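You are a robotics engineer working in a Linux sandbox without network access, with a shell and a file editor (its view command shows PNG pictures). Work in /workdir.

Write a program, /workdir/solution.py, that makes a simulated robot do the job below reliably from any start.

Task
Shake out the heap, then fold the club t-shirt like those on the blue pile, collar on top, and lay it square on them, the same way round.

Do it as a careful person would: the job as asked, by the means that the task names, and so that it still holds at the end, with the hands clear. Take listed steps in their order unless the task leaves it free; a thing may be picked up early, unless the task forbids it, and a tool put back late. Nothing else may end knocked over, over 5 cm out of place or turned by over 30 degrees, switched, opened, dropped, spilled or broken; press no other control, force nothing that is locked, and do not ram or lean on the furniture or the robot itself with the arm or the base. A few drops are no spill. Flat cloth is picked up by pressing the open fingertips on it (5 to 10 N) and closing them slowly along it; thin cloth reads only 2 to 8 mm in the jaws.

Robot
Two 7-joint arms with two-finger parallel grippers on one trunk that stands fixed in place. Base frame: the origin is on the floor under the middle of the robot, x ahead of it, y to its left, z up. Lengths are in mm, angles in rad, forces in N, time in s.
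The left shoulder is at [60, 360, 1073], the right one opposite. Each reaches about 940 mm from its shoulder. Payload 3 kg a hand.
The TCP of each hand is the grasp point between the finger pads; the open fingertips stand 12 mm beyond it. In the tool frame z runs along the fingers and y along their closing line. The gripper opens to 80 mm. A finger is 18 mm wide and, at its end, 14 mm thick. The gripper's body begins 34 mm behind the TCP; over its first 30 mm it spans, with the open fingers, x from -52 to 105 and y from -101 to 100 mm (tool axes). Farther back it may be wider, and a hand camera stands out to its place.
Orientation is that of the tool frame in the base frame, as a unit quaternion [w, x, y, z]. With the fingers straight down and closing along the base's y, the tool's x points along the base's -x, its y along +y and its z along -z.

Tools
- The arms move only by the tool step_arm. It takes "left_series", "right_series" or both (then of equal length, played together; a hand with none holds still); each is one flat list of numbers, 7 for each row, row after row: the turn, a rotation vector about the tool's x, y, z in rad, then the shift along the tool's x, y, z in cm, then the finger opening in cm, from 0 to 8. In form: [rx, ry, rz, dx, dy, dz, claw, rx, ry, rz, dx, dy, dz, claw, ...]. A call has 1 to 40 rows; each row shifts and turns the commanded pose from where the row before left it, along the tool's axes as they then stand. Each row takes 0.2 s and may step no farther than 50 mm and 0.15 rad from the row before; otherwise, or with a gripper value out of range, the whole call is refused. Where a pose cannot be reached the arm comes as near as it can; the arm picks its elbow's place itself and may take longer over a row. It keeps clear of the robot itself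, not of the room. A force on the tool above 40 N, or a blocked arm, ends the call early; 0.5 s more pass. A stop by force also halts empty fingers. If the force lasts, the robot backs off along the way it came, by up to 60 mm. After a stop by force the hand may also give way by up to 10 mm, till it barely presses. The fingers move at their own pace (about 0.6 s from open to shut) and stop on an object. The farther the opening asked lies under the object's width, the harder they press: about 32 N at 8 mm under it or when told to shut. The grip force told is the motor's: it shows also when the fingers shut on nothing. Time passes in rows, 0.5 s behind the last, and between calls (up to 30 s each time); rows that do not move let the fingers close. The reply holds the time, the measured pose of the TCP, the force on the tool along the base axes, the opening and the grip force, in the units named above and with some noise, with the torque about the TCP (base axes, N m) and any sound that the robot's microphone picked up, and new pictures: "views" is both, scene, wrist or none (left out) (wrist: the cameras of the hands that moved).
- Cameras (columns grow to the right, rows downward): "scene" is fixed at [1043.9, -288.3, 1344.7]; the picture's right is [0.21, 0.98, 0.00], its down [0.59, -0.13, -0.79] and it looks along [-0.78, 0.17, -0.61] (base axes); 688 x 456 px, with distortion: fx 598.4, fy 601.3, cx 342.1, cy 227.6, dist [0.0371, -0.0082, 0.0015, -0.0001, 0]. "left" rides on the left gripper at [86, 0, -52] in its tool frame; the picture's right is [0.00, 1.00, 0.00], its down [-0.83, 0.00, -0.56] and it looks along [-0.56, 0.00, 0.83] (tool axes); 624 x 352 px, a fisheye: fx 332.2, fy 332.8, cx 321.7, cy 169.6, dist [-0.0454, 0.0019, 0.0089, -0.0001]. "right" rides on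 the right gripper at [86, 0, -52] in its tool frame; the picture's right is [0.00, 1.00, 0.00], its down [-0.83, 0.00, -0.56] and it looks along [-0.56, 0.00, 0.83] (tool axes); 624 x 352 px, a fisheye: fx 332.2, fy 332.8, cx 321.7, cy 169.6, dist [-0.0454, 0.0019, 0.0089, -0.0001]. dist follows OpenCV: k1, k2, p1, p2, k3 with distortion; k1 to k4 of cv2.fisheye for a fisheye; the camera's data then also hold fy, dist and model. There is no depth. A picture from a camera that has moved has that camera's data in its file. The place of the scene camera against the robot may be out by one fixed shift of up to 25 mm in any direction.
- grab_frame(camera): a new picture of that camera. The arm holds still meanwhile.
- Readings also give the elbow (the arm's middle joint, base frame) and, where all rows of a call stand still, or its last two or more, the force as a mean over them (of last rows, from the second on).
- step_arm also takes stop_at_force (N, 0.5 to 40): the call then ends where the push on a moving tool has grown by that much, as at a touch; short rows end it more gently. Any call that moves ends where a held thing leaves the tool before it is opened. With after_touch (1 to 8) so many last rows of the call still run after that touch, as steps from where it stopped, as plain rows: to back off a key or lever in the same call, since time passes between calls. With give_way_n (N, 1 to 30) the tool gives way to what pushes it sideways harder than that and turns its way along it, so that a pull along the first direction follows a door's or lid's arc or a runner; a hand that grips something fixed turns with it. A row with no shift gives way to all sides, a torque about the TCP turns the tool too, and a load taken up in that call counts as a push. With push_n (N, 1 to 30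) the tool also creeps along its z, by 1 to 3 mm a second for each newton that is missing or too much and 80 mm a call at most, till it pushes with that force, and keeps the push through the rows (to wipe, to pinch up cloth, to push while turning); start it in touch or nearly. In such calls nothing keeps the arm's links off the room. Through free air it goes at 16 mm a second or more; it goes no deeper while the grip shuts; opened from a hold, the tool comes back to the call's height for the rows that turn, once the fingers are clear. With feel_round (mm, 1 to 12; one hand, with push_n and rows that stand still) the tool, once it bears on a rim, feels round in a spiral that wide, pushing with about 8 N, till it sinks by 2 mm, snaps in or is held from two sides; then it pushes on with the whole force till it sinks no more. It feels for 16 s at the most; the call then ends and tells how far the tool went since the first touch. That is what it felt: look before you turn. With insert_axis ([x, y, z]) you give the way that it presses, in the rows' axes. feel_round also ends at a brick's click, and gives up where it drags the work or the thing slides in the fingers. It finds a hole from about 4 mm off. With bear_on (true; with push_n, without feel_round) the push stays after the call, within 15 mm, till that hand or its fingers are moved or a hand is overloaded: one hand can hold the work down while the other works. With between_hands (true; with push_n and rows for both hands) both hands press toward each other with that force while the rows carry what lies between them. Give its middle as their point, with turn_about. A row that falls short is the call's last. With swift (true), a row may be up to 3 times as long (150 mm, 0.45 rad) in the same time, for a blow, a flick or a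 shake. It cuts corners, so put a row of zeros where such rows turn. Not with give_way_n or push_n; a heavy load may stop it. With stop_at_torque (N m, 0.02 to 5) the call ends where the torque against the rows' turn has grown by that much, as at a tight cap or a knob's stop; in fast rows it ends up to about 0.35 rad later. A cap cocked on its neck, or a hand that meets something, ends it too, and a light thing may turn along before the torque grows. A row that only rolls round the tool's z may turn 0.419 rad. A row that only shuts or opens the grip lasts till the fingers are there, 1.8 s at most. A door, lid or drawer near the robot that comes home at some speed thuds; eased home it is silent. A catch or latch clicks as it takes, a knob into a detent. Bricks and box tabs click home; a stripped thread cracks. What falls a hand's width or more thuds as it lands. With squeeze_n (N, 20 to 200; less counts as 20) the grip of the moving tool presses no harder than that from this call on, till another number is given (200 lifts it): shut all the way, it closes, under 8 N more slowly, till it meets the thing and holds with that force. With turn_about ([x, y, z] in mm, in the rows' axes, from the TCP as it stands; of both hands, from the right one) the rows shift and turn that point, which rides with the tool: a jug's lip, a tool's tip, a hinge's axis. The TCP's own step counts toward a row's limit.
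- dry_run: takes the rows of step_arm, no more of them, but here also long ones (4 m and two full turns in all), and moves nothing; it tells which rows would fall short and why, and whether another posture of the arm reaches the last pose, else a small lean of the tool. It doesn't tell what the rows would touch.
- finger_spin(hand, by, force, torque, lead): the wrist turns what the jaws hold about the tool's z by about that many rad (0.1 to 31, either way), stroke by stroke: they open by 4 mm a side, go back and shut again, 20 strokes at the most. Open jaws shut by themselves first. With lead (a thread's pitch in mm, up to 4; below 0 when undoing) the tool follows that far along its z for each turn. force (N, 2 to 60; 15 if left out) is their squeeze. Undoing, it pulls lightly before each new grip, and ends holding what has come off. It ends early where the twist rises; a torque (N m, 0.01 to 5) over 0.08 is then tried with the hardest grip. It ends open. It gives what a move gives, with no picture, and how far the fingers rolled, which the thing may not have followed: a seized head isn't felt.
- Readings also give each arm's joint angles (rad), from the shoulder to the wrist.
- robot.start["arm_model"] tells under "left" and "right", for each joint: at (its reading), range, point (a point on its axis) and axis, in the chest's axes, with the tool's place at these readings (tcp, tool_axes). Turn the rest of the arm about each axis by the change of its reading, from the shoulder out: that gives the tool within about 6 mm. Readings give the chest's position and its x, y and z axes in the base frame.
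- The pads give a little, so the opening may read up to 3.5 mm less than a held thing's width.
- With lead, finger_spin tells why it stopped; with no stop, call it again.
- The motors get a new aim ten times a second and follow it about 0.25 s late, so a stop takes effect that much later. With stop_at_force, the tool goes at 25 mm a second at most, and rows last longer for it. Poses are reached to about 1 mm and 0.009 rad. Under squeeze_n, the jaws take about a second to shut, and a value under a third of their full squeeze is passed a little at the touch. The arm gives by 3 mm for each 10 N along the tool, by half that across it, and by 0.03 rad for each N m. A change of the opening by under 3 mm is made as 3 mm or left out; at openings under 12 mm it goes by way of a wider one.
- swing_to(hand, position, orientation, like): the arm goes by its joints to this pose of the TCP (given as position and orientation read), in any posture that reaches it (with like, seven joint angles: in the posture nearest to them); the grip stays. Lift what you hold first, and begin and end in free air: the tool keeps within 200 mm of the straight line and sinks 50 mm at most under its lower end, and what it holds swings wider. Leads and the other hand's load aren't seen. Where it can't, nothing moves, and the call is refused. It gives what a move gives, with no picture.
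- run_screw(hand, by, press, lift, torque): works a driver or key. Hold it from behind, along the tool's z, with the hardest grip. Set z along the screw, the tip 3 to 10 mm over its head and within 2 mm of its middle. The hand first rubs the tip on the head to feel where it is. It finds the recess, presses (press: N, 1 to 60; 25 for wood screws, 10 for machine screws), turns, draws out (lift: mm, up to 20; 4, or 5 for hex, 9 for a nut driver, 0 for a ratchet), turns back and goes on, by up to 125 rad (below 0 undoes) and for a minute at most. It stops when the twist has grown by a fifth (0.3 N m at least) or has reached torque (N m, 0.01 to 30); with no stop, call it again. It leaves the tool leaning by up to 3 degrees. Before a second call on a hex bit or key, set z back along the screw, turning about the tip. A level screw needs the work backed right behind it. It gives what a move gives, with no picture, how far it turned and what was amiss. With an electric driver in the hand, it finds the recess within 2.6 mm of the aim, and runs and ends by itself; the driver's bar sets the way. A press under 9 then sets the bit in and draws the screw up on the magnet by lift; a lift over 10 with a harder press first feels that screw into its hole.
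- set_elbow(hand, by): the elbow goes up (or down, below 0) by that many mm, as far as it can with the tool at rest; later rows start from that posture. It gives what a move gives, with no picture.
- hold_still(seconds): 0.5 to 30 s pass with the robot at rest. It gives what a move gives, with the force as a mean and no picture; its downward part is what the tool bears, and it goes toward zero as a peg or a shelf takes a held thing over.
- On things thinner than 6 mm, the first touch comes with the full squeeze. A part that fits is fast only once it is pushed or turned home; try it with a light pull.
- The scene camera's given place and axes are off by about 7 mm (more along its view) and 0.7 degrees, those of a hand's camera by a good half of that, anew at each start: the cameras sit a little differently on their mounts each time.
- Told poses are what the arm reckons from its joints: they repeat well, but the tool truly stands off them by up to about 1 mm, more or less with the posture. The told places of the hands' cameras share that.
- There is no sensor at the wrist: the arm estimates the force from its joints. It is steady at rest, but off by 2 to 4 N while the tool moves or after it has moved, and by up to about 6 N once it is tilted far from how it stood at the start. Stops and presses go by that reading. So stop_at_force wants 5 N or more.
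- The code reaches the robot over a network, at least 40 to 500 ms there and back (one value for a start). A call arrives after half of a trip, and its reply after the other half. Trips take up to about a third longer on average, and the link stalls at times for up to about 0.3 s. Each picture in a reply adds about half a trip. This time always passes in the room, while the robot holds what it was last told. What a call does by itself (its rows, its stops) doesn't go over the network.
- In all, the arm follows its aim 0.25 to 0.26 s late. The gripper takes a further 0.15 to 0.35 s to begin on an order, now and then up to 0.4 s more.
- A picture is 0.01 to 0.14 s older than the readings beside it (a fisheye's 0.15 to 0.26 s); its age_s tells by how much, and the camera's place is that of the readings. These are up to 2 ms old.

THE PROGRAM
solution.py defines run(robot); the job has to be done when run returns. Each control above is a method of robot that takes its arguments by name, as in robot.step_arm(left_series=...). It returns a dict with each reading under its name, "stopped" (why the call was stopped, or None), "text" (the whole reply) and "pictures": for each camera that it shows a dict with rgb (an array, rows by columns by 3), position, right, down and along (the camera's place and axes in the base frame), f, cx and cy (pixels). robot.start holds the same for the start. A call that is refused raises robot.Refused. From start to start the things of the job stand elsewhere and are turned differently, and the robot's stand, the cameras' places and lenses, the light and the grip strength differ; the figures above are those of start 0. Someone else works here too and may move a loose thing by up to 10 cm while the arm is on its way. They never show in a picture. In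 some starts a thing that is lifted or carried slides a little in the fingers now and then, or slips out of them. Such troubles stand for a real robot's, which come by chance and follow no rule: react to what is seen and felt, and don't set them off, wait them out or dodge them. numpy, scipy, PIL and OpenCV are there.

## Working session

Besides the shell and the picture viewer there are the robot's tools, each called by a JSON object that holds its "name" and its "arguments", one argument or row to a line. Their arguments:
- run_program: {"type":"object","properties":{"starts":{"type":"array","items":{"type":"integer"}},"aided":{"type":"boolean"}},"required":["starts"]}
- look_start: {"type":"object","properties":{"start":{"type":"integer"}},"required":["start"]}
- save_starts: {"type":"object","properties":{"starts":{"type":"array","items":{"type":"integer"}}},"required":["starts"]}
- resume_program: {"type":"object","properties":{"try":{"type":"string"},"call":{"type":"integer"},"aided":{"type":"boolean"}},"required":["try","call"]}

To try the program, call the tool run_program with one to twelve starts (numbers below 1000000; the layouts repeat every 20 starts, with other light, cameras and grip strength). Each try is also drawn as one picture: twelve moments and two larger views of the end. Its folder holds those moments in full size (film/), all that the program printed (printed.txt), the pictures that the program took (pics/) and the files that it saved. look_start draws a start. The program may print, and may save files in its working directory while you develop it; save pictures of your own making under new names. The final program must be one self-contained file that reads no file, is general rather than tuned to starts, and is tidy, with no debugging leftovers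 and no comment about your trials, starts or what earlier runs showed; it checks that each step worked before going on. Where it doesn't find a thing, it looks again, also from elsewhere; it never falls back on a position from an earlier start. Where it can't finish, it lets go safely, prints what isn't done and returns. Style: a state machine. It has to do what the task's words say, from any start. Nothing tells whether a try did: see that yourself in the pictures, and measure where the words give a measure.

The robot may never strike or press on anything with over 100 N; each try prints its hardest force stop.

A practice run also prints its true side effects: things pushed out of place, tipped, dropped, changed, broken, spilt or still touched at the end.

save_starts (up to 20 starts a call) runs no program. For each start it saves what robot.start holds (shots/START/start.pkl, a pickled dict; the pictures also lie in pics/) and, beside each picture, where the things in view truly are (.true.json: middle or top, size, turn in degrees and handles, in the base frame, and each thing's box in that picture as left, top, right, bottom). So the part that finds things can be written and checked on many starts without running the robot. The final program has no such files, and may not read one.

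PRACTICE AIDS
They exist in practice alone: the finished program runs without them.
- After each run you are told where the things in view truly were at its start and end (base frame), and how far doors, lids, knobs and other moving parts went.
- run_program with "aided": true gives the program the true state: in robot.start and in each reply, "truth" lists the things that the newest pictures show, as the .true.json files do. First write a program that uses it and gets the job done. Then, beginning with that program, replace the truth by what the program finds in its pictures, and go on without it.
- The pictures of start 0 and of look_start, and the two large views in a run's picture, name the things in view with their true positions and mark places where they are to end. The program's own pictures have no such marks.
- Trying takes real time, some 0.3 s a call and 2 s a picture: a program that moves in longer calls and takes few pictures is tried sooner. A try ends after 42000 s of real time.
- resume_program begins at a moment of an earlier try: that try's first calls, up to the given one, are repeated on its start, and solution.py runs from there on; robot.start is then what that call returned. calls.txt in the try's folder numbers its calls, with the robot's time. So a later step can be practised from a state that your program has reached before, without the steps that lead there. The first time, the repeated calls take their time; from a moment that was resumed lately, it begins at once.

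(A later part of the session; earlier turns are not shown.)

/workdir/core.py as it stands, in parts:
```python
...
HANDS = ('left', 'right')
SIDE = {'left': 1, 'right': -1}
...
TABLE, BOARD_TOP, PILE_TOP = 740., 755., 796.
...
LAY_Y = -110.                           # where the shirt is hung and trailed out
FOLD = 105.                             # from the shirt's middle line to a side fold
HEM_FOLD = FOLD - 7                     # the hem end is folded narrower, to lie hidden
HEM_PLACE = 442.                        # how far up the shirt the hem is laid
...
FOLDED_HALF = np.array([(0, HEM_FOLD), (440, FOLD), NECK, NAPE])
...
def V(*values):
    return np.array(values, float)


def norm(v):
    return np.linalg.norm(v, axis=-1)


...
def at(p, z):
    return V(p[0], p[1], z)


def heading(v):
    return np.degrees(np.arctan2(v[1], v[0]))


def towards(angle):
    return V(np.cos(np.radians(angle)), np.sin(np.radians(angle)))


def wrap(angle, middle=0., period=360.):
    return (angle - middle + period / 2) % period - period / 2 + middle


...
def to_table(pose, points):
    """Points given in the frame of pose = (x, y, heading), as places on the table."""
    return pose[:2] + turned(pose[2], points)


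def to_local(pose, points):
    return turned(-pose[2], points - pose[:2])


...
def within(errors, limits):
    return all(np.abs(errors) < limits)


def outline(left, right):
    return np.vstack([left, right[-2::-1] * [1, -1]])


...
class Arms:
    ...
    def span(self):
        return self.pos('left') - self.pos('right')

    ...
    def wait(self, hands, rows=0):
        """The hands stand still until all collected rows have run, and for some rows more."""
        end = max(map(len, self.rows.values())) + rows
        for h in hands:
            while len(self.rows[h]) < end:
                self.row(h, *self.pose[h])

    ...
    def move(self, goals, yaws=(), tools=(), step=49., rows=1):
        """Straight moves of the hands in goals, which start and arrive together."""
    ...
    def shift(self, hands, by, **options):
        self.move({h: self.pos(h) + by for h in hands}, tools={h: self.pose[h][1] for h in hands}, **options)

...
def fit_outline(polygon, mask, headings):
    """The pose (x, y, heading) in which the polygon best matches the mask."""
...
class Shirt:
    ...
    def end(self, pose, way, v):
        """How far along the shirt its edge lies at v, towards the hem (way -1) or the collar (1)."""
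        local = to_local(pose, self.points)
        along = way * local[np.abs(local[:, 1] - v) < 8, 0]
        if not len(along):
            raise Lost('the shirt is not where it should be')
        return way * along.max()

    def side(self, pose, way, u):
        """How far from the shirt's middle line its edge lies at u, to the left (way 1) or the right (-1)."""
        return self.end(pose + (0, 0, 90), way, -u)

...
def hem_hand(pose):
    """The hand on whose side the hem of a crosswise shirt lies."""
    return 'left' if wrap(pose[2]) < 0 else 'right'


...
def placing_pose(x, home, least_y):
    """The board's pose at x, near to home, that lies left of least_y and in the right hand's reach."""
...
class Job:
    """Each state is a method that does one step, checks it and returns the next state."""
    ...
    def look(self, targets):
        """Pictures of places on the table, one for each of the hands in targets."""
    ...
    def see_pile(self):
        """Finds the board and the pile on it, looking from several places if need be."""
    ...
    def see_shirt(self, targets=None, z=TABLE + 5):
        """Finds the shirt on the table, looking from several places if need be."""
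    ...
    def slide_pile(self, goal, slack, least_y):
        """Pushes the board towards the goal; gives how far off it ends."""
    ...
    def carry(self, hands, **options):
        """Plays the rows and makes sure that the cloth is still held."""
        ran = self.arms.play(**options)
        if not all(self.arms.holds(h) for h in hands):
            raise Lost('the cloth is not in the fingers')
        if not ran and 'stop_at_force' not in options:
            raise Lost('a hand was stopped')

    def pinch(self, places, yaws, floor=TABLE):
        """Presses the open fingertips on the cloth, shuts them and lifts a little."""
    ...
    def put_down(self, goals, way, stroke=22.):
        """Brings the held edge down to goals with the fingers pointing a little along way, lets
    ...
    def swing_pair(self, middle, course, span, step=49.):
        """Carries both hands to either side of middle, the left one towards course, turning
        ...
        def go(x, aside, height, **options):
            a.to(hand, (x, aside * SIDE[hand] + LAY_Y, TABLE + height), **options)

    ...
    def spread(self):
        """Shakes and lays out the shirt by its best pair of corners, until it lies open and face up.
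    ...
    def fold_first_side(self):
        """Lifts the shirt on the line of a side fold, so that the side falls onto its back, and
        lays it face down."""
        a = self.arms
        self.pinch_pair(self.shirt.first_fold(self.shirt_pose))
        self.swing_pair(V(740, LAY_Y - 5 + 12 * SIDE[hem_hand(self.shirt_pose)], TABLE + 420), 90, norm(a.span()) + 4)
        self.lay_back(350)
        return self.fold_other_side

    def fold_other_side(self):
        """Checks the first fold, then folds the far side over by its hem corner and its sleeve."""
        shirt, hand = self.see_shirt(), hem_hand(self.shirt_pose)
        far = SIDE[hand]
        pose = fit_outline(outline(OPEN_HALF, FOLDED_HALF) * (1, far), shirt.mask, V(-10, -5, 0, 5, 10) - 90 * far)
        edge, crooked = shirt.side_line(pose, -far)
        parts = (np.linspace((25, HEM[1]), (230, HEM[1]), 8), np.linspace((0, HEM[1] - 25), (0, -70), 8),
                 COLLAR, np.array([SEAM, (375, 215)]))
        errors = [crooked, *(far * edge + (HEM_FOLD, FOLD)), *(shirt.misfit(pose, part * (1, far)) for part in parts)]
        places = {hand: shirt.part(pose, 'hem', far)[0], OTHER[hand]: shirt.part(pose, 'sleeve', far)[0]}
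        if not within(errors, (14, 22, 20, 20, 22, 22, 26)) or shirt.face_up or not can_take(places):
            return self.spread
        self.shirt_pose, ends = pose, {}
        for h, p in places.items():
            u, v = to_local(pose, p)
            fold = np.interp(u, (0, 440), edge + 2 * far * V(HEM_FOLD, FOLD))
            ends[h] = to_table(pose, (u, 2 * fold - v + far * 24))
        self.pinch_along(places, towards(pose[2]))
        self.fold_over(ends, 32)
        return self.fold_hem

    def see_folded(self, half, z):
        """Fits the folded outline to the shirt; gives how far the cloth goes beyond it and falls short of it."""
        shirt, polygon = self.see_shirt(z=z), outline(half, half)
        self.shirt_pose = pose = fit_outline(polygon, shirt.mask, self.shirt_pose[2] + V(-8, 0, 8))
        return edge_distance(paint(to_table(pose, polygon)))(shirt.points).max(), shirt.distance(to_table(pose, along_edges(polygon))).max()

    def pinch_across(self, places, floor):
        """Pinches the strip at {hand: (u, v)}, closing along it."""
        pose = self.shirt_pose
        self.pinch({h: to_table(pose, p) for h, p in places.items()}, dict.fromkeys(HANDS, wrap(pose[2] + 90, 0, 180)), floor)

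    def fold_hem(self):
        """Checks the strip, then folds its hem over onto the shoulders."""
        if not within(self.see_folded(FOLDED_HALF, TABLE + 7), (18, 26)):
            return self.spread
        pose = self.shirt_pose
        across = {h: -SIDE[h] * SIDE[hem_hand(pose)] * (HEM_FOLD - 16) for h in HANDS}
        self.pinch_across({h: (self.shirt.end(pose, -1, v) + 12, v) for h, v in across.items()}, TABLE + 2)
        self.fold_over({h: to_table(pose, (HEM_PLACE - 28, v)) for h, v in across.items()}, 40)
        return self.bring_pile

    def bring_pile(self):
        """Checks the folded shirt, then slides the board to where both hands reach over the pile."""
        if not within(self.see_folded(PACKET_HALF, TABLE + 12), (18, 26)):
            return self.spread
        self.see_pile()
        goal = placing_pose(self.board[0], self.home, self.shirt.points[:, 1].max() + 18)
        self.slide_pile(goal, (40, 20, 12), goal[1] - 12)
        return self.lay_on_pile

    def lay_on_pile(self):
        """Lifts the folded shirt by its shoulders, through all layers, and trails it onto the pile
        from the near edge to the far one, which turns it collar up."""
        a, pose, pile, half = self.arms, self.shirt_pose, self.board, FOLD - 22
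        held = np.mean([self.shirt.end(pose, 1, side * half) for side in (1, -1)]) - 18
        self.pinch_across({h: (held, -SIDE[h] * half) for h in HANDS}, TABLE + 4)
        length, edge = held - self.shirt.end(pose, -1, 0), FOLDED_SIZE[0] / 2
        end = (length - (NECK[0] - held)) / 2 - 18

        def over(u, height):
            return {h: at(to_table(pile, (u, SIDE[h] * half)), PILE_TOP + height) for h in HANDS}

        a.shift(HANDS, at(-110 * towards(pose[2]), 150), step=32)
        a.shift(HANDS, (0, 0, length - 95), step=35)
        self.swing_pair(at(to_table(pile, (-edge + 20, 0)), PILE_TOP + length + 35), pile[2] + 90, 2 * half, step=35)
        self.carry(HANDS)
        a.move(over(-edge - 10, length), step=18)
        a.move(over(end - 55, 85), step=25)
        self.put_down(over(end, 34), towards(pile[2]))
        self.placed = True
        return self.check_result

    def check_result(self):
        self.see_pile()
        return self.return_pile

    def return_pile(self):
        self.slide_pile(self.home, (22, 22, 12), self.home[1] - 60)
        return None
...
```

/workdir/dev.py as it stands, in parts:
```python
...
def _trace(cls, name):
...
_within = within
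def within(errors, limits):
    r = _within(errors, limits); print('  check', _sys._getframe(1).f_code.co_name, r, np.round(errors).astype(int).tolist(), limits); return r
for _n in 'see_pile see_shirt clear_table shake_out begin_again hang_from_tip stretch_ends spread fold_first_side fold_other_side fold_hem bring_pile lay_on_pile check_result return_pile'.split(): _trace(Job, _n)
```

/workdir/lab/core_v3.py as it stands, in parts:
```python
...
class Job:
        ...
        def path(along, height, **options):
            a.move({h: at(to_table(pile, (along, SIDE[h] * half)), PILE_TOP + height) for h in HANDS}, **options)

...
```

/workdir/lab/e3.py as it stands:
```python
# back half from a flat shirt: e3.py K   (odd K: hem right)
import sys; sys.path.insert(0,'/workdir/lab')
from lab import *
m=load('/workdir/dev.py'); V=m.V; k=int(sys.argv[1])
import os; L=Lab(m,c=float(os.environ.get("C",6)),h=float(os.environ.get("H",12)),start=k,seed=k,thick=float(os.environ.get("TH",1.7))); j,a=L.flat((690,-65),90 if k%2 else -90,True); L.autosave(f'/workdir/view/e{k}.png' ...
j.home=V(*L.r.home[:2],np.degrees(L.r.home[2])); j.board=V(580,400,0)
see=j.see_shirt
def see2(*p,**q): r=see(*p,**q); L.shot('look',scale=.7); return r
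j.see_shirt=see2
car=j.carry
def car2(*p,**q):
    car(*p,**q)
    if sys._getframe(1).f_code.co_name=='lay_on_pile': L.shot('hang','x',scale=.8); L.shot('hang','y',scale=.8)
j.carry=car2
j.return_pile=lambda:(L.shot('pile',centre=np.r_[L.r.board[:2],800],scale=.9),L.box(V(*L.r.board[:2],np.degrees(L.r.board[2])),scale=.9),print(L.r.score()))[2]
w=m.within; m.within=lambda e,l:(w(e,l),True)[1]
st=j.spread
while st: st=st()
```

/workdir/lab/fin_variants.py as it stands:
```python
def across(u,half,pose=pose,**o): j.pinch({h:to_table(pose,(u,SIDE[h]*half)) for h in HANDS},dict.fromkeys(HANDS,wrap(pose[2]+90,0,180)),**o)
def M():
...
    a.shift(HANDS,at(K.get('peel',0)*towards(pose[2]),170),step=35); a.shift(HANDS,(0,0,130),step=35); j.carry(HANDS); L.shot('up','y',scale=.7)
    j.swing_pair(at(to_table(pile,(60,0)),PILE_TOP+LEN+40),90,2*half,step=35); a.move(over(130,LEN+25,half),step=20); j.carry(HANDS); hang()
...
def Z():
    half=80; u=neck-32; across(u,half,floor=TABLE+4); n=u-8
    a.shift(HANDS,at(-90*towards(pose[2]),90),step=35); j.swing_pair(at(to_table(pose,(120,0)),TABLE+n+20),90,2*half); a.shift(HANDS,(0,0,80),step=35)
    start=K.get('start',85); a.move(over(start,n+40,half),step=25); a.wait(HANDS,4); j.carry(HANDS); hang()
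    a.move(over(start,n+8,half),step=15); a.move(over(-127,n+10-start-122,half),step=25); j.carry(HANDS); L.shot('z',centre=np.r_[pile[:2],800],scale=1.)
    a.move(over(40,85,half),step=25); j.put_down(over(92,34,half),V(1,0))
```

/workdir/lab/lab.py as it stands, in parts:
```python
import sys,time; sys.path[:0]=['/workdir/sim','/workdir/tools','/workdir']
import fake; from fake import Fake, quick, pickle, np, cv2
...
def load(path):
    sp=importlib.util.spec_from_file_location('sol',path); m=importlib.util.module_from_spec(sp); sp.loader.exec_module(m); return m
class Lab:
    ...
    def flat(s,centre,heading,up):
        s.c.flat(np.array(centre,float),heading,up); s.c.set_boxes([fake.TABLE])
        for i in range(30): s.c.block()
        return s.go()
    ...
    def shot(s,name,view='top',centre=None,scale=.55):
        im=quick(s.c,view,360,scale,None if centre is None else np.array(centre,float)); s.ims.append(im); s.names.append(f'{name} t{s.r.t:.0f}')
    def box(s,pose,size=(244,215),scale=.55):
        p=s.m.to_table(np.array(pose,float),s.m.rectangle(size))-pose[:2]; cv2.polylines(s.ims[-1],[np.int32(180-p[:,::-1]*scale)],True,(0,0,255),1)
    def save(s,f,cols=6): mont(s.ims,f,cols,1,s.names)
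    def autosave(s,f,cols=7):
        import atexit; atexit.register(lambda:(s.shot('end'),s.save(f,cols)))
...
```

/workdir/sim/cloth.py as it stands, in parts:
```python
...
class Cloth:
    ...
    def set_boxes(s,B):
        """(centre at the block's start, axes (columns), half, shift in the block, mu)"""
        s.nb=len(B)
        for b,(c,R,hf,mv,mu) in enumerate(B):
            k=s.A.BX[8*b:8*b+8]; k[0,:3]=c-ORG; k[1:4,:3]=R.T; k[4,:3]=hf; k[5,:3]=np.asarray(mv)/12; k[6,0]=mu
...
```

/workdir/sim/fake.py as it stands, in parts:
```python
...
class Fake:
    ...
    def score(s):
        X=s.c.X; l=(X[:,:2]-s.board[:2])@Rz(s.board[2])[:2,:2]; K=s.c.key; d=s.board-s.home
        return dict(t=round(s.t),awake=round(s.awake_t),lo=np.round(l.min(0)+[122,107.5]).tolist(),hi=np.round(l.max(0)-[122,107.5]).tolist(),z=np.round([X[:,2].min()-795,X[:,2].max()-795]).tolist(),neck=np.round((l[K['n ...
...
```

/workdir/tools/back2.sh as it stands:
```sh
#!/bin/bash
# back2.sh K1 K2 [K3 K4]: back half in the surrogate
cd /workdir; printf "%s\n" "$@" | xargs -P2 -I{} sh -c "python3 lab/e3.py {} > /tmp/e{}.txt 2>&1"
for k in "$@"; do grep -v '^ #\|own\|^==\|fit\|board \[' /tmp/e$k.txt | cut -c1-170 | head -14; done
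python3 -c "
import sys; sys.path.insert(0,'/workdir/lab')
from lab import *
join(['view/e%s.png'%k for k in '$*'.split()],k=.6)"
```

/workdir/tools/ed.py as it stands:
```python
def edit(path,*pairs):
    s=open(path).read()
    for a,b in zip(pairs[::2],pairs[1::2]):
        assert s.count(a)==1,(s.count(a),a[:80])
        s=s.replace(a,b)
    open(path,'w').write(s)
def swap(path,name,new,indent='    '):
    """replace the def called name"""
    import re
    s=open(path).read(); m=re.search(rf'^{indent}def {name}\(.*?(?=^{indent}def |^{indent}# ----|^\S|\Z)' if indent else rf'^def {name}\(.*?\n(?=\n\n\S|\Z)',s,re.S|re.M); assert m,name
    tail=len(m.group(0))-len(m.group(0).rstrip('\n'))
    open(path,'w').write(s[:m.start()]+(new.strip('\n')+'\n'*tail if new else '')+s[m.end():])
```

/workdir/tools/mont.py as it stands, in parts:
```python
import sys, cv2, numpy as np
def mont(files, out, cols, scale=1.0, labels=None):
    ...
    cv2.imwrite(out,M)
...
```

```bash
cd /workdir && cat lab/fin.py tools/fin.sh; sed -n 1,200p sim/cloth.py | cut -c1-180 | head -90
```

```text
# final stage from an ideal face-up strip: fin.py tag variant key=val...
import sys,os; sys.path.insert(0,'/workdir/lab')
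from lab import *
m=load('/workdir/core.py'); globals().update({k:v for k,v in vars(m).items() if not k.startswith('__')})
tag,var=sys.argv[1:3]; K=dict(c=6.,top=101.,hem=86.,far=1.,L=240.,seed=0.); K.update({a.split('=')[0]:float(a.split('=')[1]) for a in sys.argv[3:]}); far=int(K['far'])
L=Lab(m,c=K['c'],h=12.,thick=1.7,seed=int(K['seed']),board=(620,270,0)); L.autosave(f'/workdir/view/f{tag}.png',8); c=L.c
f=f"/workdir/lab/strip_{K['c']}_{K['top']}_{K['hem']}_{far}.npy"
if not os.path.exists(f):
    m.FOLD,m.HEM_FOLD,m.BEND=K['top'],K['hem'],0.; m.within=lambda e,l:(print(np.round(e)),True)[1]
    L.r.board[:]=580,400,0; j,a=L.flat((690,-65),-90*far,True); j.board=V(580,400,0); j.spread(); j.fold_near_side(); j.fold_far_side(); j.check_strip(); np.save(f,c.X); L.r.board[:]=620,270,0
    L2=Lab(m,c=K['c'],h=12.,thick=1.7,seed=int(K['seed']),board=(620,270,0)); L.r,L.c=L2.r,L2.c; c=L.c
c.set(np.load(f)); c.set_boxes([fake.TABLE]); j,a=L.go(); pile=j.board=V(620,270,0)
sh=j.see_shirt(z=747); pose=j.shirt_pose=fit_outline(outline(FOLDED_HALF,FOLDED_HALF),sh.mask,V(-8,0,8)-90*far); L.shot('strip')
print(tag,var,sys.argv[3:],'width',[round(sh.side(pose,1,u)-sh.side(pose,-1,u)) for u in (20,120,220,320,410)],end=' ')
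neck=to_local(pose,sh.points)[:,0].max(); LEN=K['L']
def over(u,height,half): return {h:at(to_table(pile,(u,SIDE[h]*half)),PILE_TOP+height) for h in HANDS}
def hang(): L.shot('hang','x',scale=.7); L.shot('hang','y',scale=.7)
def done():
    L.r.say=lambda *k:0
    j.look({'left':(600,200),'right':(600,-190)}); L.shot('pile',centre=np.r_[pile[:2],800],scale=1.); L.box(pile,scale=1.); L.shot('side','y',scale=1.); s=L.r.score(); print({k:s[k] for k in('lo','hi','z','neck')})
exec(open('/workdir/lab/fin_variants.py').read()); globals()[var](); done()
#!/bin/bash
# fin.sh "M a=1" "Z b=2" ...
cd /workdir; i=0; for v in "$@"; do echo "$i $v"; i=$((i+1)); done | xargs -P2 -I{} sh -c "python3 lab/fin.py {} 2>&1 | grep -v '^\[' | tail -6 | cut -c1-220"
python3 -c "
import sys; sys.path.insert(0,'/workdir/lab')
from lab import *
join(['view/f%d.png'%k for k in range($#)],k=.62)"
import numpy as np, cv2
from scipy.spatial import Delaunay
from jit import Arena
ORG=np.array([600.,0,740])
# half pattern (x across, y from the hem up), mm
PAT=dict(hem=(166,0),pit=(167,276),cuff=(200,263),tip=(265,342),sh=(152,417),neck=(56,465),fd=55,bd=15)
def pattern(h,P=PAT):
    def line(a,b,first=False):
        a,b=np.array(a,float),np.array(b,float); n=max(1,round(np.linalg.norm(b-a)/h)); return [a+(b-a)*k/n for k in range(0 if first else 1,n+1)]
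    side=line(P['hem'],P['pit'],True)+line(P['pit'],P['cuff']); cuff=line(P['cuff'],P['tip'])[:-1]; top=line(P['tip'],P['sh'],True)+line(P['sh'],P['neck'])
    m=lambda L:[p*[-1,1] for p in L[::-1]]
    UV=[];PAN=[];TRI=[];TP=[];seam={}
    for pan,depth in((1,P['fd']),(-1,P['bd'])):
        t=np.linspace(0,np.pi,400); c=np.c_[P['neck'][0]*np.cos(t),P['neck'][1]-depth*np.sin(t)]; s=np.r_[0,np.cumsum(np.linalg.norm(np.diff(c,axis=0),axis=1))]
        n=round(s[-1]/h); neck=[c[np.searchsorted(s,s[-1]*k/n)] for k in range(1,n)]
        hem=line((-P['hem'][0],0),P['hem'])[:-1]
        parts=[(side,1),(cuff,0),(top,1),(neck,0),(m(top),1),(m(cuff),0),(m(side),1),(hem,0)]
        B=np.array([p for L,_ in parts for p in L]); S=[f for L,f in parts for _ in L]; poly=B.astype(np.float32)
        G=np.array([((i+.5*(j%2))*h,j*h*.866) for j in range(60) for i in range(-40,41)])
        G=G[[cv2.pointPolygonTest(poly,(float(a),float(b)),True)>.55*h for a,b in G]]
        Q=np.r_[B,G]
        for it in range(12):
            T=Delaunay(Q).simplices; T=T[[cv2.pointPolygonTest(poly,tuple(map(float,Q[t].mean(0))),True)>.1*h for t in T]]
            if it<11:
                acc=np.zeros_like(Q); cnt=np.zeros(len(Q))
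                for a,b in((0,1),(1,2),(2,0),(1,0),(2,1),(0,2)): np.add.at(acc,T[:,a],Q[T[:,b]]); np.add.at(cnt,T[:,a],1)
                Q[len(B):]=(acc/np.maximum(cnt,1)[:,None])[len(B):]
        ids=[]
        for k,p in enumerate(Q):
            key=tuple(np.round(p,2)) if k<len(B) and S[k] else None
            if key in seam: ids.append(seam[key]); continue
            if key: seam[key]=len(UV)
            ids.append(len(UV)); UV.append(p); PAN.append(0 if key else pan)
        T=np.array(ids)[T]; TRI+=list(T if pan>0 else T[:,::-1]); TP+=[pan]*len(T)
    UV,PAN,TRI,TP=map(np.array,(UV,PAN,TRI,TP)); keep=(PAN[TRI]!=0).any(1)|(TP>0)
    return UV,PAN,TRI[keep],TP[keep]
def integrate():
    for i in range(NV):
        p=X[i]; XP[i]=p
        if W[i]>0.0: X[i]=p+(V[i]*DAMP+F[i]*DT)*DT
        else: X[i]=p+KV[i]
def bend():
    for i in range(NV): F[i]=vec(0.0,0.0,-9810.0)
    for h in range(NH):
        k=h*4; i1=H[k]; i2=H[k+1]; i3=H[k+2]; i4=H[k+3]
        x3=X[i3]; x4=X[i4]; e=x4-x3; a3=X[i1]-x3; a4=a3-e; b3=X[i2]-x3; b4=b3-e
        n1=cross(a3,a4); n2=cross(b4,b3); q1=1.0/max(sq(n1),NMIN); q2=1.0/max(sq(n2),NMIN); l=sqrt(sq(e)+1.0); s=sqrt(q1*q2)
        th=sqrt(max(2.0-2.0*dot(n1,n2)/sqrt((sq(n1)+0.01)*(sq(n2)+0.01)),0.0))
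        sn=dot(cross(n1,n2),e)*s/l
        if th<0.3: th=sn
        elif sn<0.0: th=-th
        n1=n1*q1; n2=n2*q2; u1=n1*l; u2=n2*l; u3=(dot(a4,e)*n1+dot(b4,e)*n2)/l; u4=-(u1+u2+u3)
        rate=dot(u1,V[i1])+dot(u2,V[i2])+dot(u3,V[i3])+dot(u4,V[i4])
        f=HK[h]*th-BDAMP*rate/(sq(u1)+sq(u2)+sq(u3)+sq(u4)+0.001)
        F[i1]+=f*u1; F[i2]+=f*u2; F[i3]+=f*u3; F[i4]+=f*u4
        if AIR>0.0:
            n1=n1/sqrt(sq(n1)+1e-12); f=dot(n1,V[i1]); F[i1]-=n1*f*abs(f)*AIR; f=dot(n1,V[i2]); F[i2]-=n1*f*abs(f)*AIR
def stretch():
    for k in range(NE):
        i=E[k+k]; j=E[k+k+1]; a=X[i]; b=X[j]; d=b-a; l=sqrt(sq(d)+1e-6); c=l-EL[k]; wi=W[i]; wj=W[j]
        c=max(c,0.0)+min(c,0.0)*COMP+dot(d,d-XP[j]+XP[i])/l*EDAMP
        d=d*(c/(l*(wi+wj+1e-6))); X[i]=a+d*wi; X[j]=b-d*wj
def prims(mode):
    if mode==0:
        for t in range(NT): k=t*3; C[t]=(X[T[k]]+X[T[k+1]]+X[T[k+2]])*0.33333
    else:
        for t in range(NE): C[t]=(X[E[t+t]]+X[E[t+t+1]])*0.5
def broad(mode,n):
    lo=X[0]; hi=lo
    for i in range(NV): lo=min(lo,X[i]); hi=max(hi,X[i])
    r=RT
    if mode==1: r=RE
    inv=1.0/r; lo=lo-r*1.01; p=(hi-lo)*inv; nx=floor(x(p))+2; ny=floor(y(p))+2; nc=nx*ny*(floor(z(p))+2); r=r*r
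    if nc>990000 or nc<1: return -1
    for c in range(nc+2): CS[c]=0
    for t in range(n):
        p=(C[t]-lo)*inv; c=(floor(z(p))*ny+floor(y(p)))*nx+floor(x(p)); CI[t]=c; CS[c+2]+=1
    for c in range(nc): CS[c+2]+=CS[c+1]
    for t in range(n):
        c=CI[t]; k=CS[c+1]; CS[c+1]=k+1; SI[k]=t; SP[k]=C[t]
    m=0; cnt=NV
    if mode==1: cnt=n
    for i in range(cnt):
        q=X[i]; first=0; a=i
        if mode==1: q=SP[i]; first=i+1; a=SI[i]
        p=(q-lo)*inv; c0=(floor(z(p))*ny+floor(y(p)))*nx+floor(x(p))
        for dz in range(-1,2):
            for dy in range(-1,2):
                c=c0+(dz*ny+dy)*nx
                for k in range(max(CS[c-1],first),CS[c+2]):
```

```bash
cd /workdir && cat lab/fin_variants.py; ls lab runs; ls runs/010_start0 | head -30; ls runs/010_start0/pics | wc -l
```

```text
def across(u,half,pose=pose,**o): j.pinch({h:to_table(pose,(u,SIDE[h]*half)) for h in HANDS},dict.fromkeys(HANDS,wrap(pose[2]+90,0,180)),**o)
def M():
    half=K.get('half',(K['top']+K['hem'])/2-14); across(neck-LEN,half,floor=TABLE+3)
    a.shift(HANDS,at(K.get('peel',0)*towards(pose[2]),170),step=35); a.shift(HANDS,(0,0,130),step=35); j.carry(HANDS); L.shot('up','y',scale=.7)
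    j.swing_pair(at(to_table(pile,(60,0)),PILE_TOP+LEN+40),90,2*half,step=35); a.move(over(130,LEN+25,half),step=20); j.carry(HANDS); hang()
    a.move(over(130,LEN+5,half),step=15); a.move(over(-40,76,half),step=25); j.put_down(over(22-LEN/2,34,half),V(-1,0))
def Z():
    half=80; u=neck-32; across(u,half,floor=TABLE+4); n=u-8
    a.shift(HANDS,at(-90*towards(pose[2]),90),step=35); j.swing_pair(at(to_table(pose,(120,0)),TABLE+n+20),90,2*half); a.shift(HANDS,(0,0,80),step=35)
    start=K.get('start',85); a.move(over(start,n+40,half),step=25); a.wait(HANDS,4); j.carry(HANDS); hang()
    a.move(over(start,n+8,half),step=15); a.move(over(-127,n+10-start-122,half),step=25); j.carry(HANDS); L.shot('z',centre=np.r_[pile[:2],800],scale=1.)
    a.move(over(40,85,half),step=25); j.put_down(over(92,34,half),V(1,0))
lab:
b1.py
b10.py
back.py
bias.py
cal.py
cal2.py
core_v3.py
core_v4a.py
core_v4b.py
core_v5.py
core_v6.py
core_v7.py
dry.py
e1.py
e2.py
e3.py
e4.py
est.py
fin.py
fin_variants.py
fold_far_side_12.npy
fold_far_side_16.npy
fold_hem_12.npy
fold_hem_16.npy
lab.py
masks.py
mk6.py
mk7.py
mk8.py
pile.py
plan.py
push.py
run010.py
samples.py
strip12.npy
strip18.npy
strip_6.0_101.0_86.0_-1.npy
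strip_6.0_101.0_86.0_1.npy
strip_6.0_103.0_98.0_-1.npy
strip_6.0_103.0_98.0_1.npy
strip_8.0_101.0_86.0_1.npy
strip_8.0_96.0_80.0_-1.npy
xfer.py

runs:
002_start3
003_start3
004_start0
004_start1
004_start2
004_start3
005_start6
005_start9
006_start11
006_start18
007_start0
008_start0
009_start11
009_start18
010_start0
010_start11
exp006.py
calls.txt
film
film.png
pics
printed.txt
solution.py
60
```

```bash
cd /workdir && cat > lab/fin.py <<'E'
# final stage from a face-down v8 strip: fin.py tag variant key=val...
import sys,os; sys.path.insert(0,'/workdir/lab'); os.environ.setdefault('GHOST','1')
from lab import *
m=load('/workdir/core.py'); globals().update({k:v for k,v in vars(m).items() if not k.startswith('__')})
tag,var=sys.argv[1:3]; K=dict(c=6.,top=105.,hem=92.,far=1.,L=240.,seed=0.); K.update({a.split('=')[0]:float(a.split('=')[1]) for a in sys.argv[3:]}); far=int(K['far'])
L=Lab(m,c=K['c'],h=12.,thick=1.7,seed=int(K['seed']),board=(620,270,0)); L.autosave(f'/workdir/view/f{tag}.png',8); c=L.c
f=f"/workdir/lab/strip8_{K['c']}_{K['top']}_{K['hem']}_{far}.npy"
if not os.path.exists(f):
    m.FOLD,m.HEM_FOLD=K['top'],K['hem']; m.within=lambda e,l:(print(np.round(e)),True)[1]
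    L.r.board[:]=580,400,0; j,a=L.flat((690,-65),-90*far,True); j.board=V(580,400,0); j.spread(); j.fold_first_side(); j.fold_other_side(); j.see_shirt(); np.save(f,c.X); L.r.board[:]=620,270,0
    L2=Lab(m,c=K['c'],h=12.,thick=1.7,seed=int(K['seed']),board=(620,270,0)); L.r,L.c=L2.r,L2.c; c=L.c
c.set(np.load(f)); c.set_boxes([fake.TABLE]); j,a=L.go(); pile=j.board=V(620,270,0)
sh=j.see_shirt(z=747); pose=j.shirt_pose=fit_outline(outline(FOLDED_HALF,FOLDED_HALF),sh.mask,V(-8,0,8)-90*far); L.shot('strip')
print(tag,var,sys.argv[3:],'width',[round(sh.side(pose,1,u)-sh.side(pose,-1,u)) for u in (20,120,220,320,410)],end=' ')
neck=to_local(pose,sh.points)[:,0].max(); LEN=K['L']
def over(u,height,half): return {h:at(to_table(pile,(u,SIDE[h]*half)),PILE_TOP+height) for h in HANDS}
def hang(): L.shot('hang','x',scale=.7); L.shot('hang','y',scale=.7)
def done():
    L.r.say=lambda *k:0
    j.look({'left':(600,200),'right':(600,-190)}); L.shot('pile',centre=np.r_[pile[:2],800],scale=1.); L.box(pile,scale=1.); L.shot('side','y',scale=1.); s=L.r.score(); print({k:s[k] for k in('lo','hi','z','neck')})
exec(open('/workdir/lab/fin_variants.py').read()); globals()[var](); done()
E
cat > lab/fin_variants.py <<'E'
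def across(u,half,sign=1,pose=pose,**o): j.pinch({h:to_table(pose,(u,sign*SIDE[h]*half)) for h in HANDS},dict.fromkeys(HANDS,wrap(pose[2]+90,0,180)),**o)
def Z():
    half=K.get('half',78); u=np.mean([sh.end(pose,1,s*half) for s in(1,-1)])-K.get('deep',14); across(u,half,-1,floor=TABLE+4); n=u-8
    a.shift(HANDS,at(-40*towards(pose[2]),120),step=35); j.swing_pair(at(to_table(pose,(120,0)),TABLE+n+20),heading(a.span()),2*half); a.shift(HANDS,(0,0,60),step=35)
    start=K.get('start',85); j.swing_pair(at(to_table(pile,(start,0)),PILE_TOP+n+40),90+pile[2],2*half,step=35); a.wait(HANDS,4); j.carry(HANDS); hang()
    a.move(over(start,n+8,half),step=15); a.move(over(-127,n+10-start-122,half),step=25); j.carry(HANDS); L.shot('z',centre=np.r_[pile[:2],800],scale=1.)
    a.move(over(40,85,half),step=25); j.put_down(over(92,34,half),V(1,0))
E
python3 - <<'E'
import sys; sys.path.insert(0,'/workdir/tools')
from ed import *
edit('/workdir/core.py',"2 * fold - v + far * 24","2 * fold - v + far * 44")
E
tools/fin.sh "Z c=6" "Z c=6 far=-1" "Z c=4 hem=85" "Z c=4 far=-1 hem=85"
```

```text
0 Z ['c=6'] width [186, 190, 190, 190, 180]    !! arms close call 3 t=8.9 row 4 12
{'lo': [61.0, 15.0], 'hi': [37.0, 49.0], 'z': [-54.0, 49.0], 'neck': [96.0, 32.0]}
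1 Z ['c=6', 'far=-1'] width [162, 182, 188, 192, 188]    !! hand body hits left t=6.5 [637.  72. 756.]
   !! shelf right call 3 t=9.7 row 9
   !! arms close call 3 t=10.2 row 11 14
{'lo': [52.0, -15.0], 'hi': [47.0, -10.0], 'z': [-45.0, 42.0], 'neck': [162.0, -16.0]}
2 Z ['c=4', 'hem=85'] width [168, 178, 184, 186, 184]    !! arms close call 3 t=9.1 row 5 13
{'lo': [77.0, -10.0], 'hi': [33.0, 44.0], 'z': [-48.0, 54.0], 'neck': [105.0, 14.0]}
3 Z ['c=4', 'far=-1', 'hem=85'] width [167, 178, 184, 187, 158]    !! shelf right call 3 t=9.5 row 8
{'lo': [71.0, -23.0], 'hi': [43.0, 13.0], 'z': [-28.0, 55.0], 'neck': [124.0, 15.0]}
```

View /workdir/view/a.png

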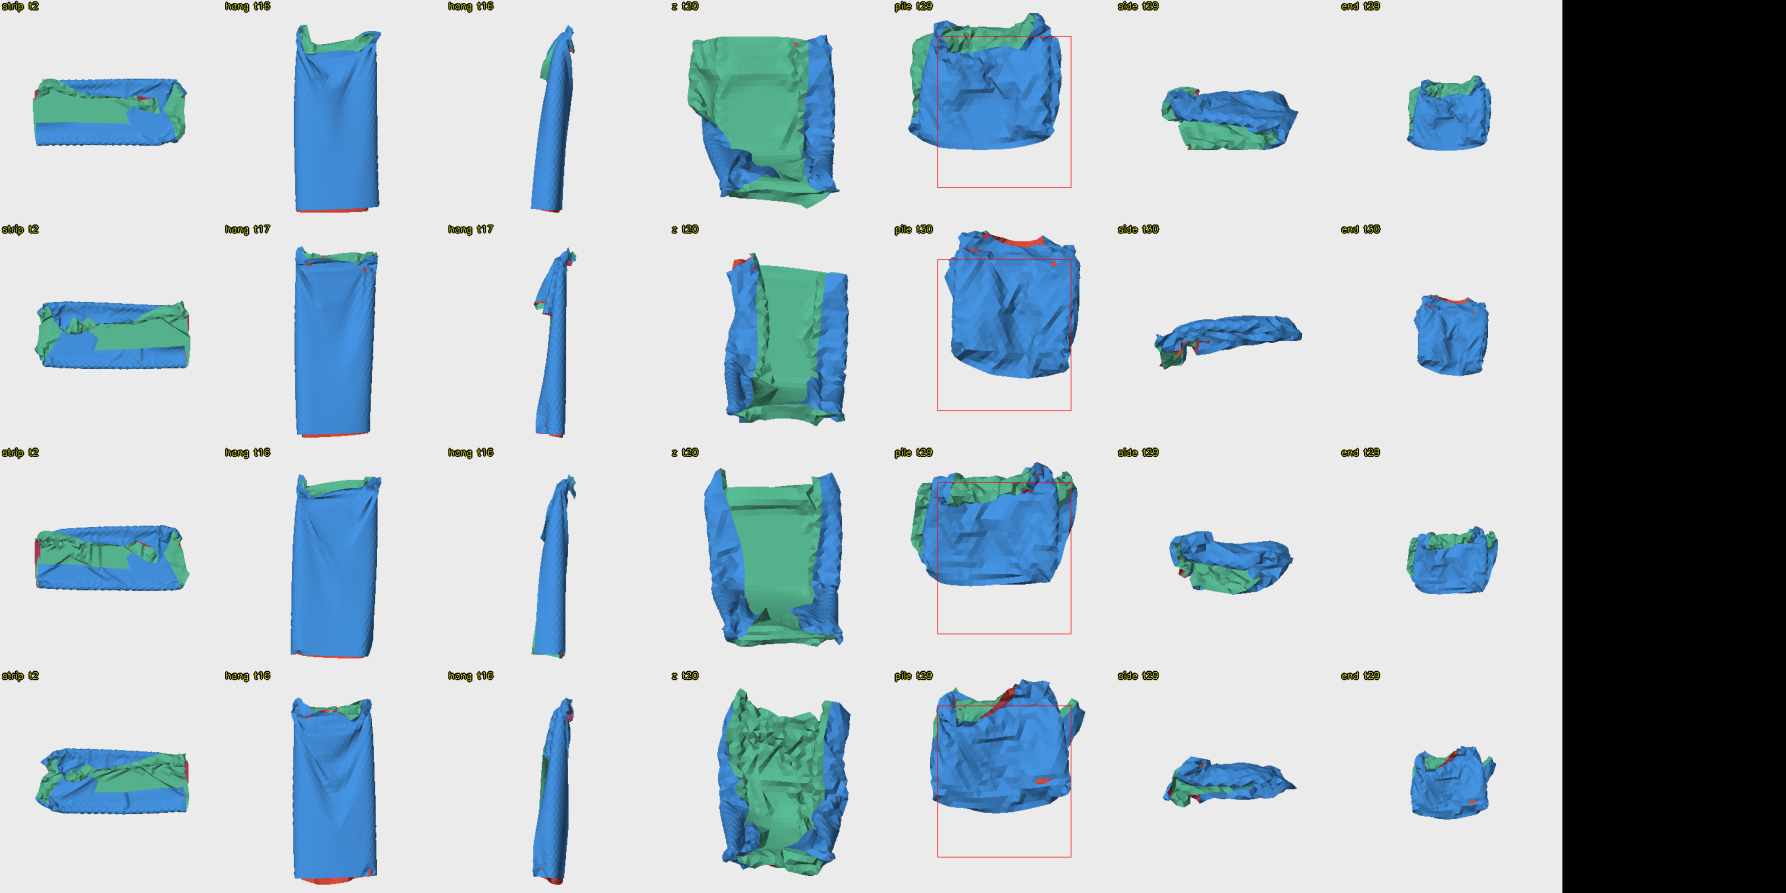

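```bash
cd /workdir && cp core.py lab/core_v8a.py && python3 - <<'E'
import sys,re; sys.path.insert(0,'/workdir/tools')
from ed import *
src=open('core.py').read()
i=src.index('    def fold_hem(self):'); k=src.index('    def check_result(self):')
old=src[i:k]
new='''    def bring_pile(self):
        """Checks the folded strip, then slides the board to where both hands reach over the pile."""
        if not within(self.see_folded(FOLDED_HALF, TABLE + 7), (18, 30)):
            return self.spread
        self.see_pile()
        room = 15 if hem_hand(self.shirt_pose) == 'left' else 85
        goal = placing_pose(self.board[0], self.home, self.shirt.points[:, 1].max() + room)
        self.slide_pile(goal, (40, 20, 12), goal[1] - 12)
        return self.lay_on_pile

    def lay_on_pile(self):
        """Lifts the strip by its shoulders and lays it on the pile: the lower half from the far
        edge to the near one, the upper half back over it."""
        a, pose, pile, shirt = self.arms, self.shirt_pose, self.board, self.shirt
        across = {h: shirt.side(pose, -SIDE[h], 395) + SIDE[h] * 17 for h in HANDS}
        along = {h: shirt.end(pose, 1, v) - 12 for h, v in across.items()}
        self.pinch_across({h: (along[h], across[h]) for h in HANDS}, TABLE + 4)
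        span, length = norm(a.span()) + 4, np.mean([*along.values()]) - shirt.end(pose, -1, 0) - 8

        def over(u, height):
            return {h: at(to_table(pile, (u, SIDE[h] * span / 2)), PILE_TOP + height) for h in HANDS}

        a.shift(HANDS, at(-60 * towards(pose[2]), 120), step=35)
        self.swing_pair(at(to_table(pose, (110, 0)), TABLE + length), heading(a.span()), span)
        self.carry(HANDS)
        a.shift(HANDS, (0, 0, 80))
        self.swing_pair(at(to_table(pile, (65, 0)), PILE_TOP + length + 35), pile[2] + 90, span, step=35)
        self.carry(HANDS)
        a.move(over(65, length + 8), step=15)
        a.move(over(-135, length - 190), step=25)
        self.carry(HANDS)
        a.move(over(25, 85), step=25)
        self.put_down(over(75, 38), towards(pile[2]))
        self.placed = True
        return self.check_result

'''
src=src[:i]+new+src[k:]
src=src.replace("        return self.fold_hem\n","        return self.bring_pile\n")
src=src.replace("LAY_Y - 5 + 12 * SIDE[hem_hand(self.shirt_pose)]","STRIP_Y[hem_hand(self.shirt_pose)]")
src=src.replace("FOLD = 105. ","STRIP_Y = {'left': -105., 'right': -190.}   # where it is folded, by the side that its hem is on\nFOLD = 105. ",1)
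src=src.replace("HEM_FOLD = FOLD - 7  ","HEM_FOLD = FOLD - 13 ")
src=src.replace("2 * fold - v + far * 44","2 * fold - v + far * 36")
open('core.py','w').write(src)
# variant A for practice
A=old.replace('def bring_pile','def bring_pile_a').replace('def lay_on_pile','def lay_on_pile_a').replace('self.bring_pile\n','self.bring_pile_a\n').replace('self.lay_on_pile\n','self.lay_on_pile_a\n')
open('tools/variant_a.py','w').write('class _A:\n'+A+'''
for _n in ('fold_hem','bring_pile_a','lay_on_pile_a'): setattr(Job,_n,getattr(_A,_n)); _trace(Job,_n)
''')
E
python3 - <<'E'
import json,glob
for s in range(20):
    B=[t for c in('left','scene') for t in json.load(open(f'/workdir/shots/{s}/pics/000_{c}.true.json'))['things'] if t['name']=='shirt board'][0]
    print(s,B['centre'][:2],round(B['yaw']+90),end=' | ')
E
cat runs/010_start11/calls.txt | head -8; cat runs/010_start11/printed.txt | head -60 | cut -c1-200
```

```text
0 [636.0, 106.0] -16 | 1 [654.0, 132.0] 26 | 2 [599.0, 204.0] 1 | 3 [664.0, 134.0] -12 | 4 [682.0, 141.0] -13 | 5 [646.0, 167.0] -16 | 6 [634.0, 83.0] 14 | 7 [678.0, 193.0] 9 | 1 2.5 s step_arm
2 9.9 s step_arm
3 13.6 s step_arm
4 20.3 s step_arm
5 24.2 s step_arm
6 27.5 s step_arm
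7 36.9 s step_arm
8 40.0 s step_arm
 #1 look n8 2+0.9 l[549,150,1213]e1 g80.1 q0.1,1.6 r[509,-190,1212]e1 g80.1 q0.1,1.6 
  board [645. 218.  -9.] []
 #2 push n30 10+1.4 l[747,193,830]e1 g80.1 q-0.3,1.2 r[400,-370,1120]e0 g80.1 q0.0,1.3 
 #3 look n13 14+1.1 l[546,325,1213]e1 g80.1 q0.0,1.6 r[510,-190,1213]e1 g80.1 q0.1,1.6 
  board [645. 330.  15.] []
 #4 push n26 20+1.5 l[613,239,830]e1 g80.1 q-0.5,0.8 r[400,-370,1120]e0 g80.1 q0.1,1.3 
 #5 look n15 24+0.9 l[541,402,1213]e1 g80.1 q-0.0,1.6 r[510,-190,1213]e1 g80.1 q0.1,1.6 
  board [632. 397.   5.] []
== clear_table -> shake_out  t24 r50
 #6 look n9 28+1.5 l[539,30,1212]e1 g80.1 q0.1,1.7 r[540,-230,1213]e1 g80.1 q0.1,1.6 
  own [[558,-195,742],[634,-177,741],[656,-298,741],[578,-127,743],[730,-253,741]] 0.17
 #7 shake_out n13 37+6.8 l[400,370,1120]e1 g80.1 q-0.1,1.3 r[632,-198,872]e1 g3.0 q-0.2,0.7 
 #8 shake_out n11 40+0.9 r[632,60,1241]e2 g3.0 q-0.2,1.5 
 #9 shake n9 43+1.5 r[631,60,1240]e1 g3.0 q-0.2,1.5 
 #10 look n33 52+1.7 l[539,30,1212]e0 g80.1 q0.1,1.7 r[540,-230,1213]e1 g80.1 q0.1,1.6 
  own [[602,-129,744],[590,-125,760],[691,-91,741],[545,-131,744],[717,-80,756]] 0.24
== shake_out -> hang_from_tip  t52 r396
 #11 pinch n24 60+3.4 l[669,-75,773]e2 g6.6 q-0.3,0.9 r[401,-370,1120]e1 g80.1 q0.1,1.3 
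 #12 hang_from n14 64+0.9 l[630,-110,1370]e1 g6.3 q-0.1,1.1 
 #13 shake n9 66+1.2 l[630,-110,1369]e1 g6.3 q-0.1,1.1 
 #14 hang_from n25 73+1.2 l[799,201,830]e1 g6.0 q-0.2,1.0 
== hang_from_tip -> stretch_ends  t73 r753
 #15 look n7 75+0.9 r[540,-180,1213]e1 g80.1 q0.1,1.6 
  own [[552,-158,751],[620,-60,741],[797,201,787],[702,85,744],[816,216,797]] 0.36
== stretch_ends -> hang_from_tip  t75 r816
 #16 pinch n31 88+6.9 l[399,451,1120]e1 g40.2 q-0.0,1.2 r[575,-140,775]e1 g4.5 q-0.4,0.5 
 #17 hang_from n14 92+0.9 r[631,-110,1370]e1 g4.5 q-0.1,1.7 
 #18 shake n9 95+1.4 r[631,-110,1371]e1 g4.5 q-0.1,1.7 
 #19 hang_from n25 102+1.7 r[801,-420,832]e2 g4.5 q-0.2,0.9 
== hang_from_tip -> stretch_ends  t102 r1288
 #20 look n12 105+1.1 l[539,-38,1213]e2 g80.1 q-0.1,1.7 
  own [[777,-408,827],[741,-248,741],[528,-33,745],[694,-138,777],[644,-31,758]] 0.35
 #21 pinch n14 112+3.7 l[538,-43,774]e2 g3.9 q-0.5,0.6 r[800,-421,831]e1 g4.5 q-0.2,0.9 
 #22 hang n10 115+0.9 l[640,114,1130]e1 g3.6 q-0.2,1.3 r[640,-333,1130]e0 g4.5 q-0.0,1.2 
 #23 hang n5 118+2.8 l[639,174,1130]e11 g3.6 q-0.1,1.3 r[640,-393,1131]e12 g4.8 q-0.0,1.2 in row 5 (left hand): the force on the tool changed by as much
 #24 shake n10 121+1.0 l[639,166,1131]e2 g3.6 q-0.1,1.3 r[638,-384,1130]e2 g4.8 q-0.0,1.2 
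 #25 lay_out n22 127+1.0 l[499,166,762]e1 g3.6 q-0.7,0.4 r[501,-383,763]e2 g4.8 q-0.1,0.2 
== stretch_ends -> spread  t127 r1886
 #26 look n13 132+2.2 l[540,31,1212]e1 g80.1 q-0.1,1.7 r[540,-231,1213]e1 g80.1 q0.1,1.6 
  own [[491,-366,775],[669,-179,742],[460,117,747],[806,-247,749],[713,13,742]] 0.65
  fit [ 366. -301.   44.] down share 0.64
 #27 pinch n15 139+4.2 l[558,84,774]e1 g3.0 q-0.7,0.6 r[754,-122,774]e2 g3.3 q-0.1,0.8 
 #28 hang n10 142+1.0 l[641,32,1200]e1 g3.0 q-0.5,1.6 r[640,-254,1200]e2 g3.3 q0.0,1.4 
 #29 shake n9 146+1.9 l[640,32,1200]e1 g3.0 q-0.5,1.6 r[641,-252,1200]e1 g3.3 q-0.0,1.4 
 #30 lay_out n25 152+1.1 l[460,32,763]e1 g3.0 q-1.0,0.6 r[461,-252,762]e1 g3.0 q0.1,0.1 
== spread -> spread [62,2,(shoulder,shoulder,-1,405,55),{l:[558,82],r:[753,-121]}] t152 r2417
 #31 look n15 157+2.0 l[540,32,1212]e2 g80.1 q-0.2,1.7 r[540,-231,1212]e2 g79.8 q0.0,1.6 
  own [[844,-313,742],[841,15,748],[500,67,741],[528,-318,747],[517,-126,747]] 0.77
  fit [ 835. -160.  180.] up share 0.77
 #32 pinch n16 163+2.9 l[458,-8,774]e2 g3.3 q-1.0,0.7 r[463,-290,773]e2 g3.6 q0.1,0.2 
 #33 hang n10 166+1.1 l[640,23,1200]e1 g3.3 q-0.5,1.6 r[641,-244,1199]e2 g3.6 q0.0,1.4 
 #34 hang n8 168+1.0 l[640,54,1201]e86 g3.3 q-0.5,1.6 r[640,-273,1200]e87 g3.6 q0.0,1.4 in row 3 (left hand): the force on the tool changed by as much
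 #35 shake n10 172+1.2 l[640,45,1200]e2 g3.3 q-0.5,1.6 r[640,-264,1200]e1 g3.6 q0.0,1.4 
 #36 lay_out n25 178+0.9 l[475,44,763]e1 g3.3 q-1.1,0.6 r[476,-264,762]e1 g3.3 q0.1,0.2 
== spread -> spread [141,86,(shoulder,shoulder,-1,405,55),{l:[458,-10],r:[463,-289]}] t178 r3126
 #37 look n15 182+1.8 l[540,32,1212]e2 g79.8 q-0.2,1.7 r[541,-231,1213]e2 g79.5 q0.0,1.6 
  own [[849,-286,742],[858,46,742],[559,112,750],[523,-302,747],[516,-86,746]] 0.79
  fit [ 844. -101.  176.] up share 0.79
 #38 pinch n17 188+2.5 l[477,66,774]e2 g3.6 q-1.0,0.6 r[471,-212,774]e1 g3.9 q0.2,0.2 
 #39 hang n10 191+1.0 l[641,22,1200]e2 g3.6 q-0.6,1.7 r[641,-243,1201]e3 g3.9 q0.0,1.4 Traceback (most recent call last):
  File "<stdin>", line 3, in <module>
IndexError: list index out of range
```

```bash
cd /workdir && python3 - <<'E'
import sys; sys.path.insert(0,'/workdir/tools')
from ed import *
edit('tools/tail.py',"fold_other_side fold_hem bring_pile","fold_other_side bring_pile",
"r = _within(errors, limits); print('  check', _sys._getframe(1).f_code.co_name, r, np.round(errors).astype(int).tolist(), limits); return r",
"r = _within(errors, limits); name = _sys._getframe(1).f_code.co_name; print('  check', name, r, np.round(errors).astype(int).tolist(), limits)\n    return r if name == 'lies_open' else _within(errors, 2.0 * V(*limits))")
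open('tools/variant_a.py','a').write('''_bring = Job.bring_pile
def bring_pile(self): return self.fold_hem() if self.home[2] > 20 else _bring(self)
Job.bring_pile = bring_pile
_first = Job.fold_first_side
def fold_first_side(self):
    if self.home[2] > 20: STRIP_Y['right'] = -127.
    return _first(self)
Job.fold_first_side = fold_first_side
''')
E
cat > tools/build.sh <<'E'
#!/bin/bash
cd /workdir; cat core.py tools/tail.py $@ > dev.py
E
tools/build.sh tools/variant_a.py; sed -i 's/^w=m.within; m.within=.*$//' lab/e3.py; GHOST=1 tools/back2.sh 0 3 | cut -c1-150
```

```text
Still running in the background as job /tmp/bash_jobs.1000/7b43fe5479f0 (pid 7760).
```

```bash
kill -- -$(cat /tmp/bash_jobs.1000/7b43fe5479f0/pid); cd /workdir; grep -v '^ #\|own\|board \[' /tmp/e0.txt | cut -c1-150 | head -24; echo;  grep -v '^ #\|own\|board \[' /tmp/e3.txt | cut -c1-150 | head -24
```

```text
  fit [689. 171. 270.] up share 0.89
  check lies_open True [6, 5, 9, 8, 9, 0] (22, 22, 20, 22, 45, 40)
== spread -> fold_first_side t2 r5
== fold_first_side -> fold_other_side t14 r19
  check fold_other_side True [3, 12, 11, 4, 14, 21, 2] (14, 22, 20, 20, 22, 22, 26)
== fold_other_side -> bring_pile t27 r35
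  check bring_pile False [5, 35] (18, 30)
   !! lamp 30 t=43.9 [616. 549. 830.]
== bring_pile -> lay_on_pile t51 r44
   !! short right call 16 t=66.2 row 1 by 6 mm 0.05 rad at [ 618.  210. 1214.] q [ 1.52  1.2  -1.78  1.13  1.57  1.44  2.08]
== lay_on_pile -> check_result t73 r72
== check_result -> <lambda> t79 r77
{'t': 79, 'awake': 41, 'lo': [45.0, 19.0], 'hi': [39.0, 52.0], 'z': [-54.0, 53.0], 'neck': [123.0, 18.0], 'board': [-68.0, 195.0, 3.0]}

  fit [ 696. -293.   89.] up share 0.88
  check lies_open True [17, 4, 14, 13, 10, -1] (22, 22, 20, 22, 45, 40)
== spread -> fold_first_side t2 r5
== fold_first_side -> fold_other_side t14 r19
  check fold_other_side True [2, 16, 7, 2, 4, 15, 6] (14, 22, 20, 20, 22, 22, 26)
== fold_other_side -> spread t19 r24
  holds [23,shoulder,False,right] [88,shoulder,True,right] [202,shoulder,True,right] [207,shoulder,False,right] [{r:[675,-389],l:[687,-11]}]
== spread -> spread t38 r45
  fit [ 617. -303.   90.] up share 0.62
  check lies_open False [89, 53, 60, 81, 49, 0] (22, 22, 20, 22, 45, 40)
  holds [120,shoulder,False,right] [162,hem,True,left] [162,hem,True,right] [185,shoulder,True,right] [{r:[469,-274],l:[474,100]}]
== spread -> spread t60 r72
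  fit [ 602. -327.   89.] up share 0.61
  check lies_open False [103, 68, 59, 64, 43, -1] (22, 22, 20, 22, 45, 40)
  holds [125,shoulder,False,right] [180,hem,True,left] [180,hem,True,right] [190,shoulder,True,right] [{r:[456,-291],l:[459,79]}]
== spread -> spread t83 r100
  fit [ 486. -330.   90.] up share 0.6
  check lies_open False [8, 29, 52, 9, 68, 0] (22, 22, 20, 22, 45, 40)
  holds [83,sleeve,True,right] [127,shoulder,True,right] [132,shoulder,False,right] [153,sleeve,False,right] [{r:[634,-312],l:[721,9]}]
== spread -> spread t107 r124
  fit [ 705. -294.  100.] up share 0.78
  check lies_open False [14, 41, 16, 22, 11, 10] (22, 22, 20, 22, 45, 40)
  holds [77,shoulder,False,right] [115,shoulder,True,right] [120,shoulder,False,right] [142,shoulder,True,right] [{r:[581,-266],l:[499,76]}]
== spread -> spread t130 r157
```

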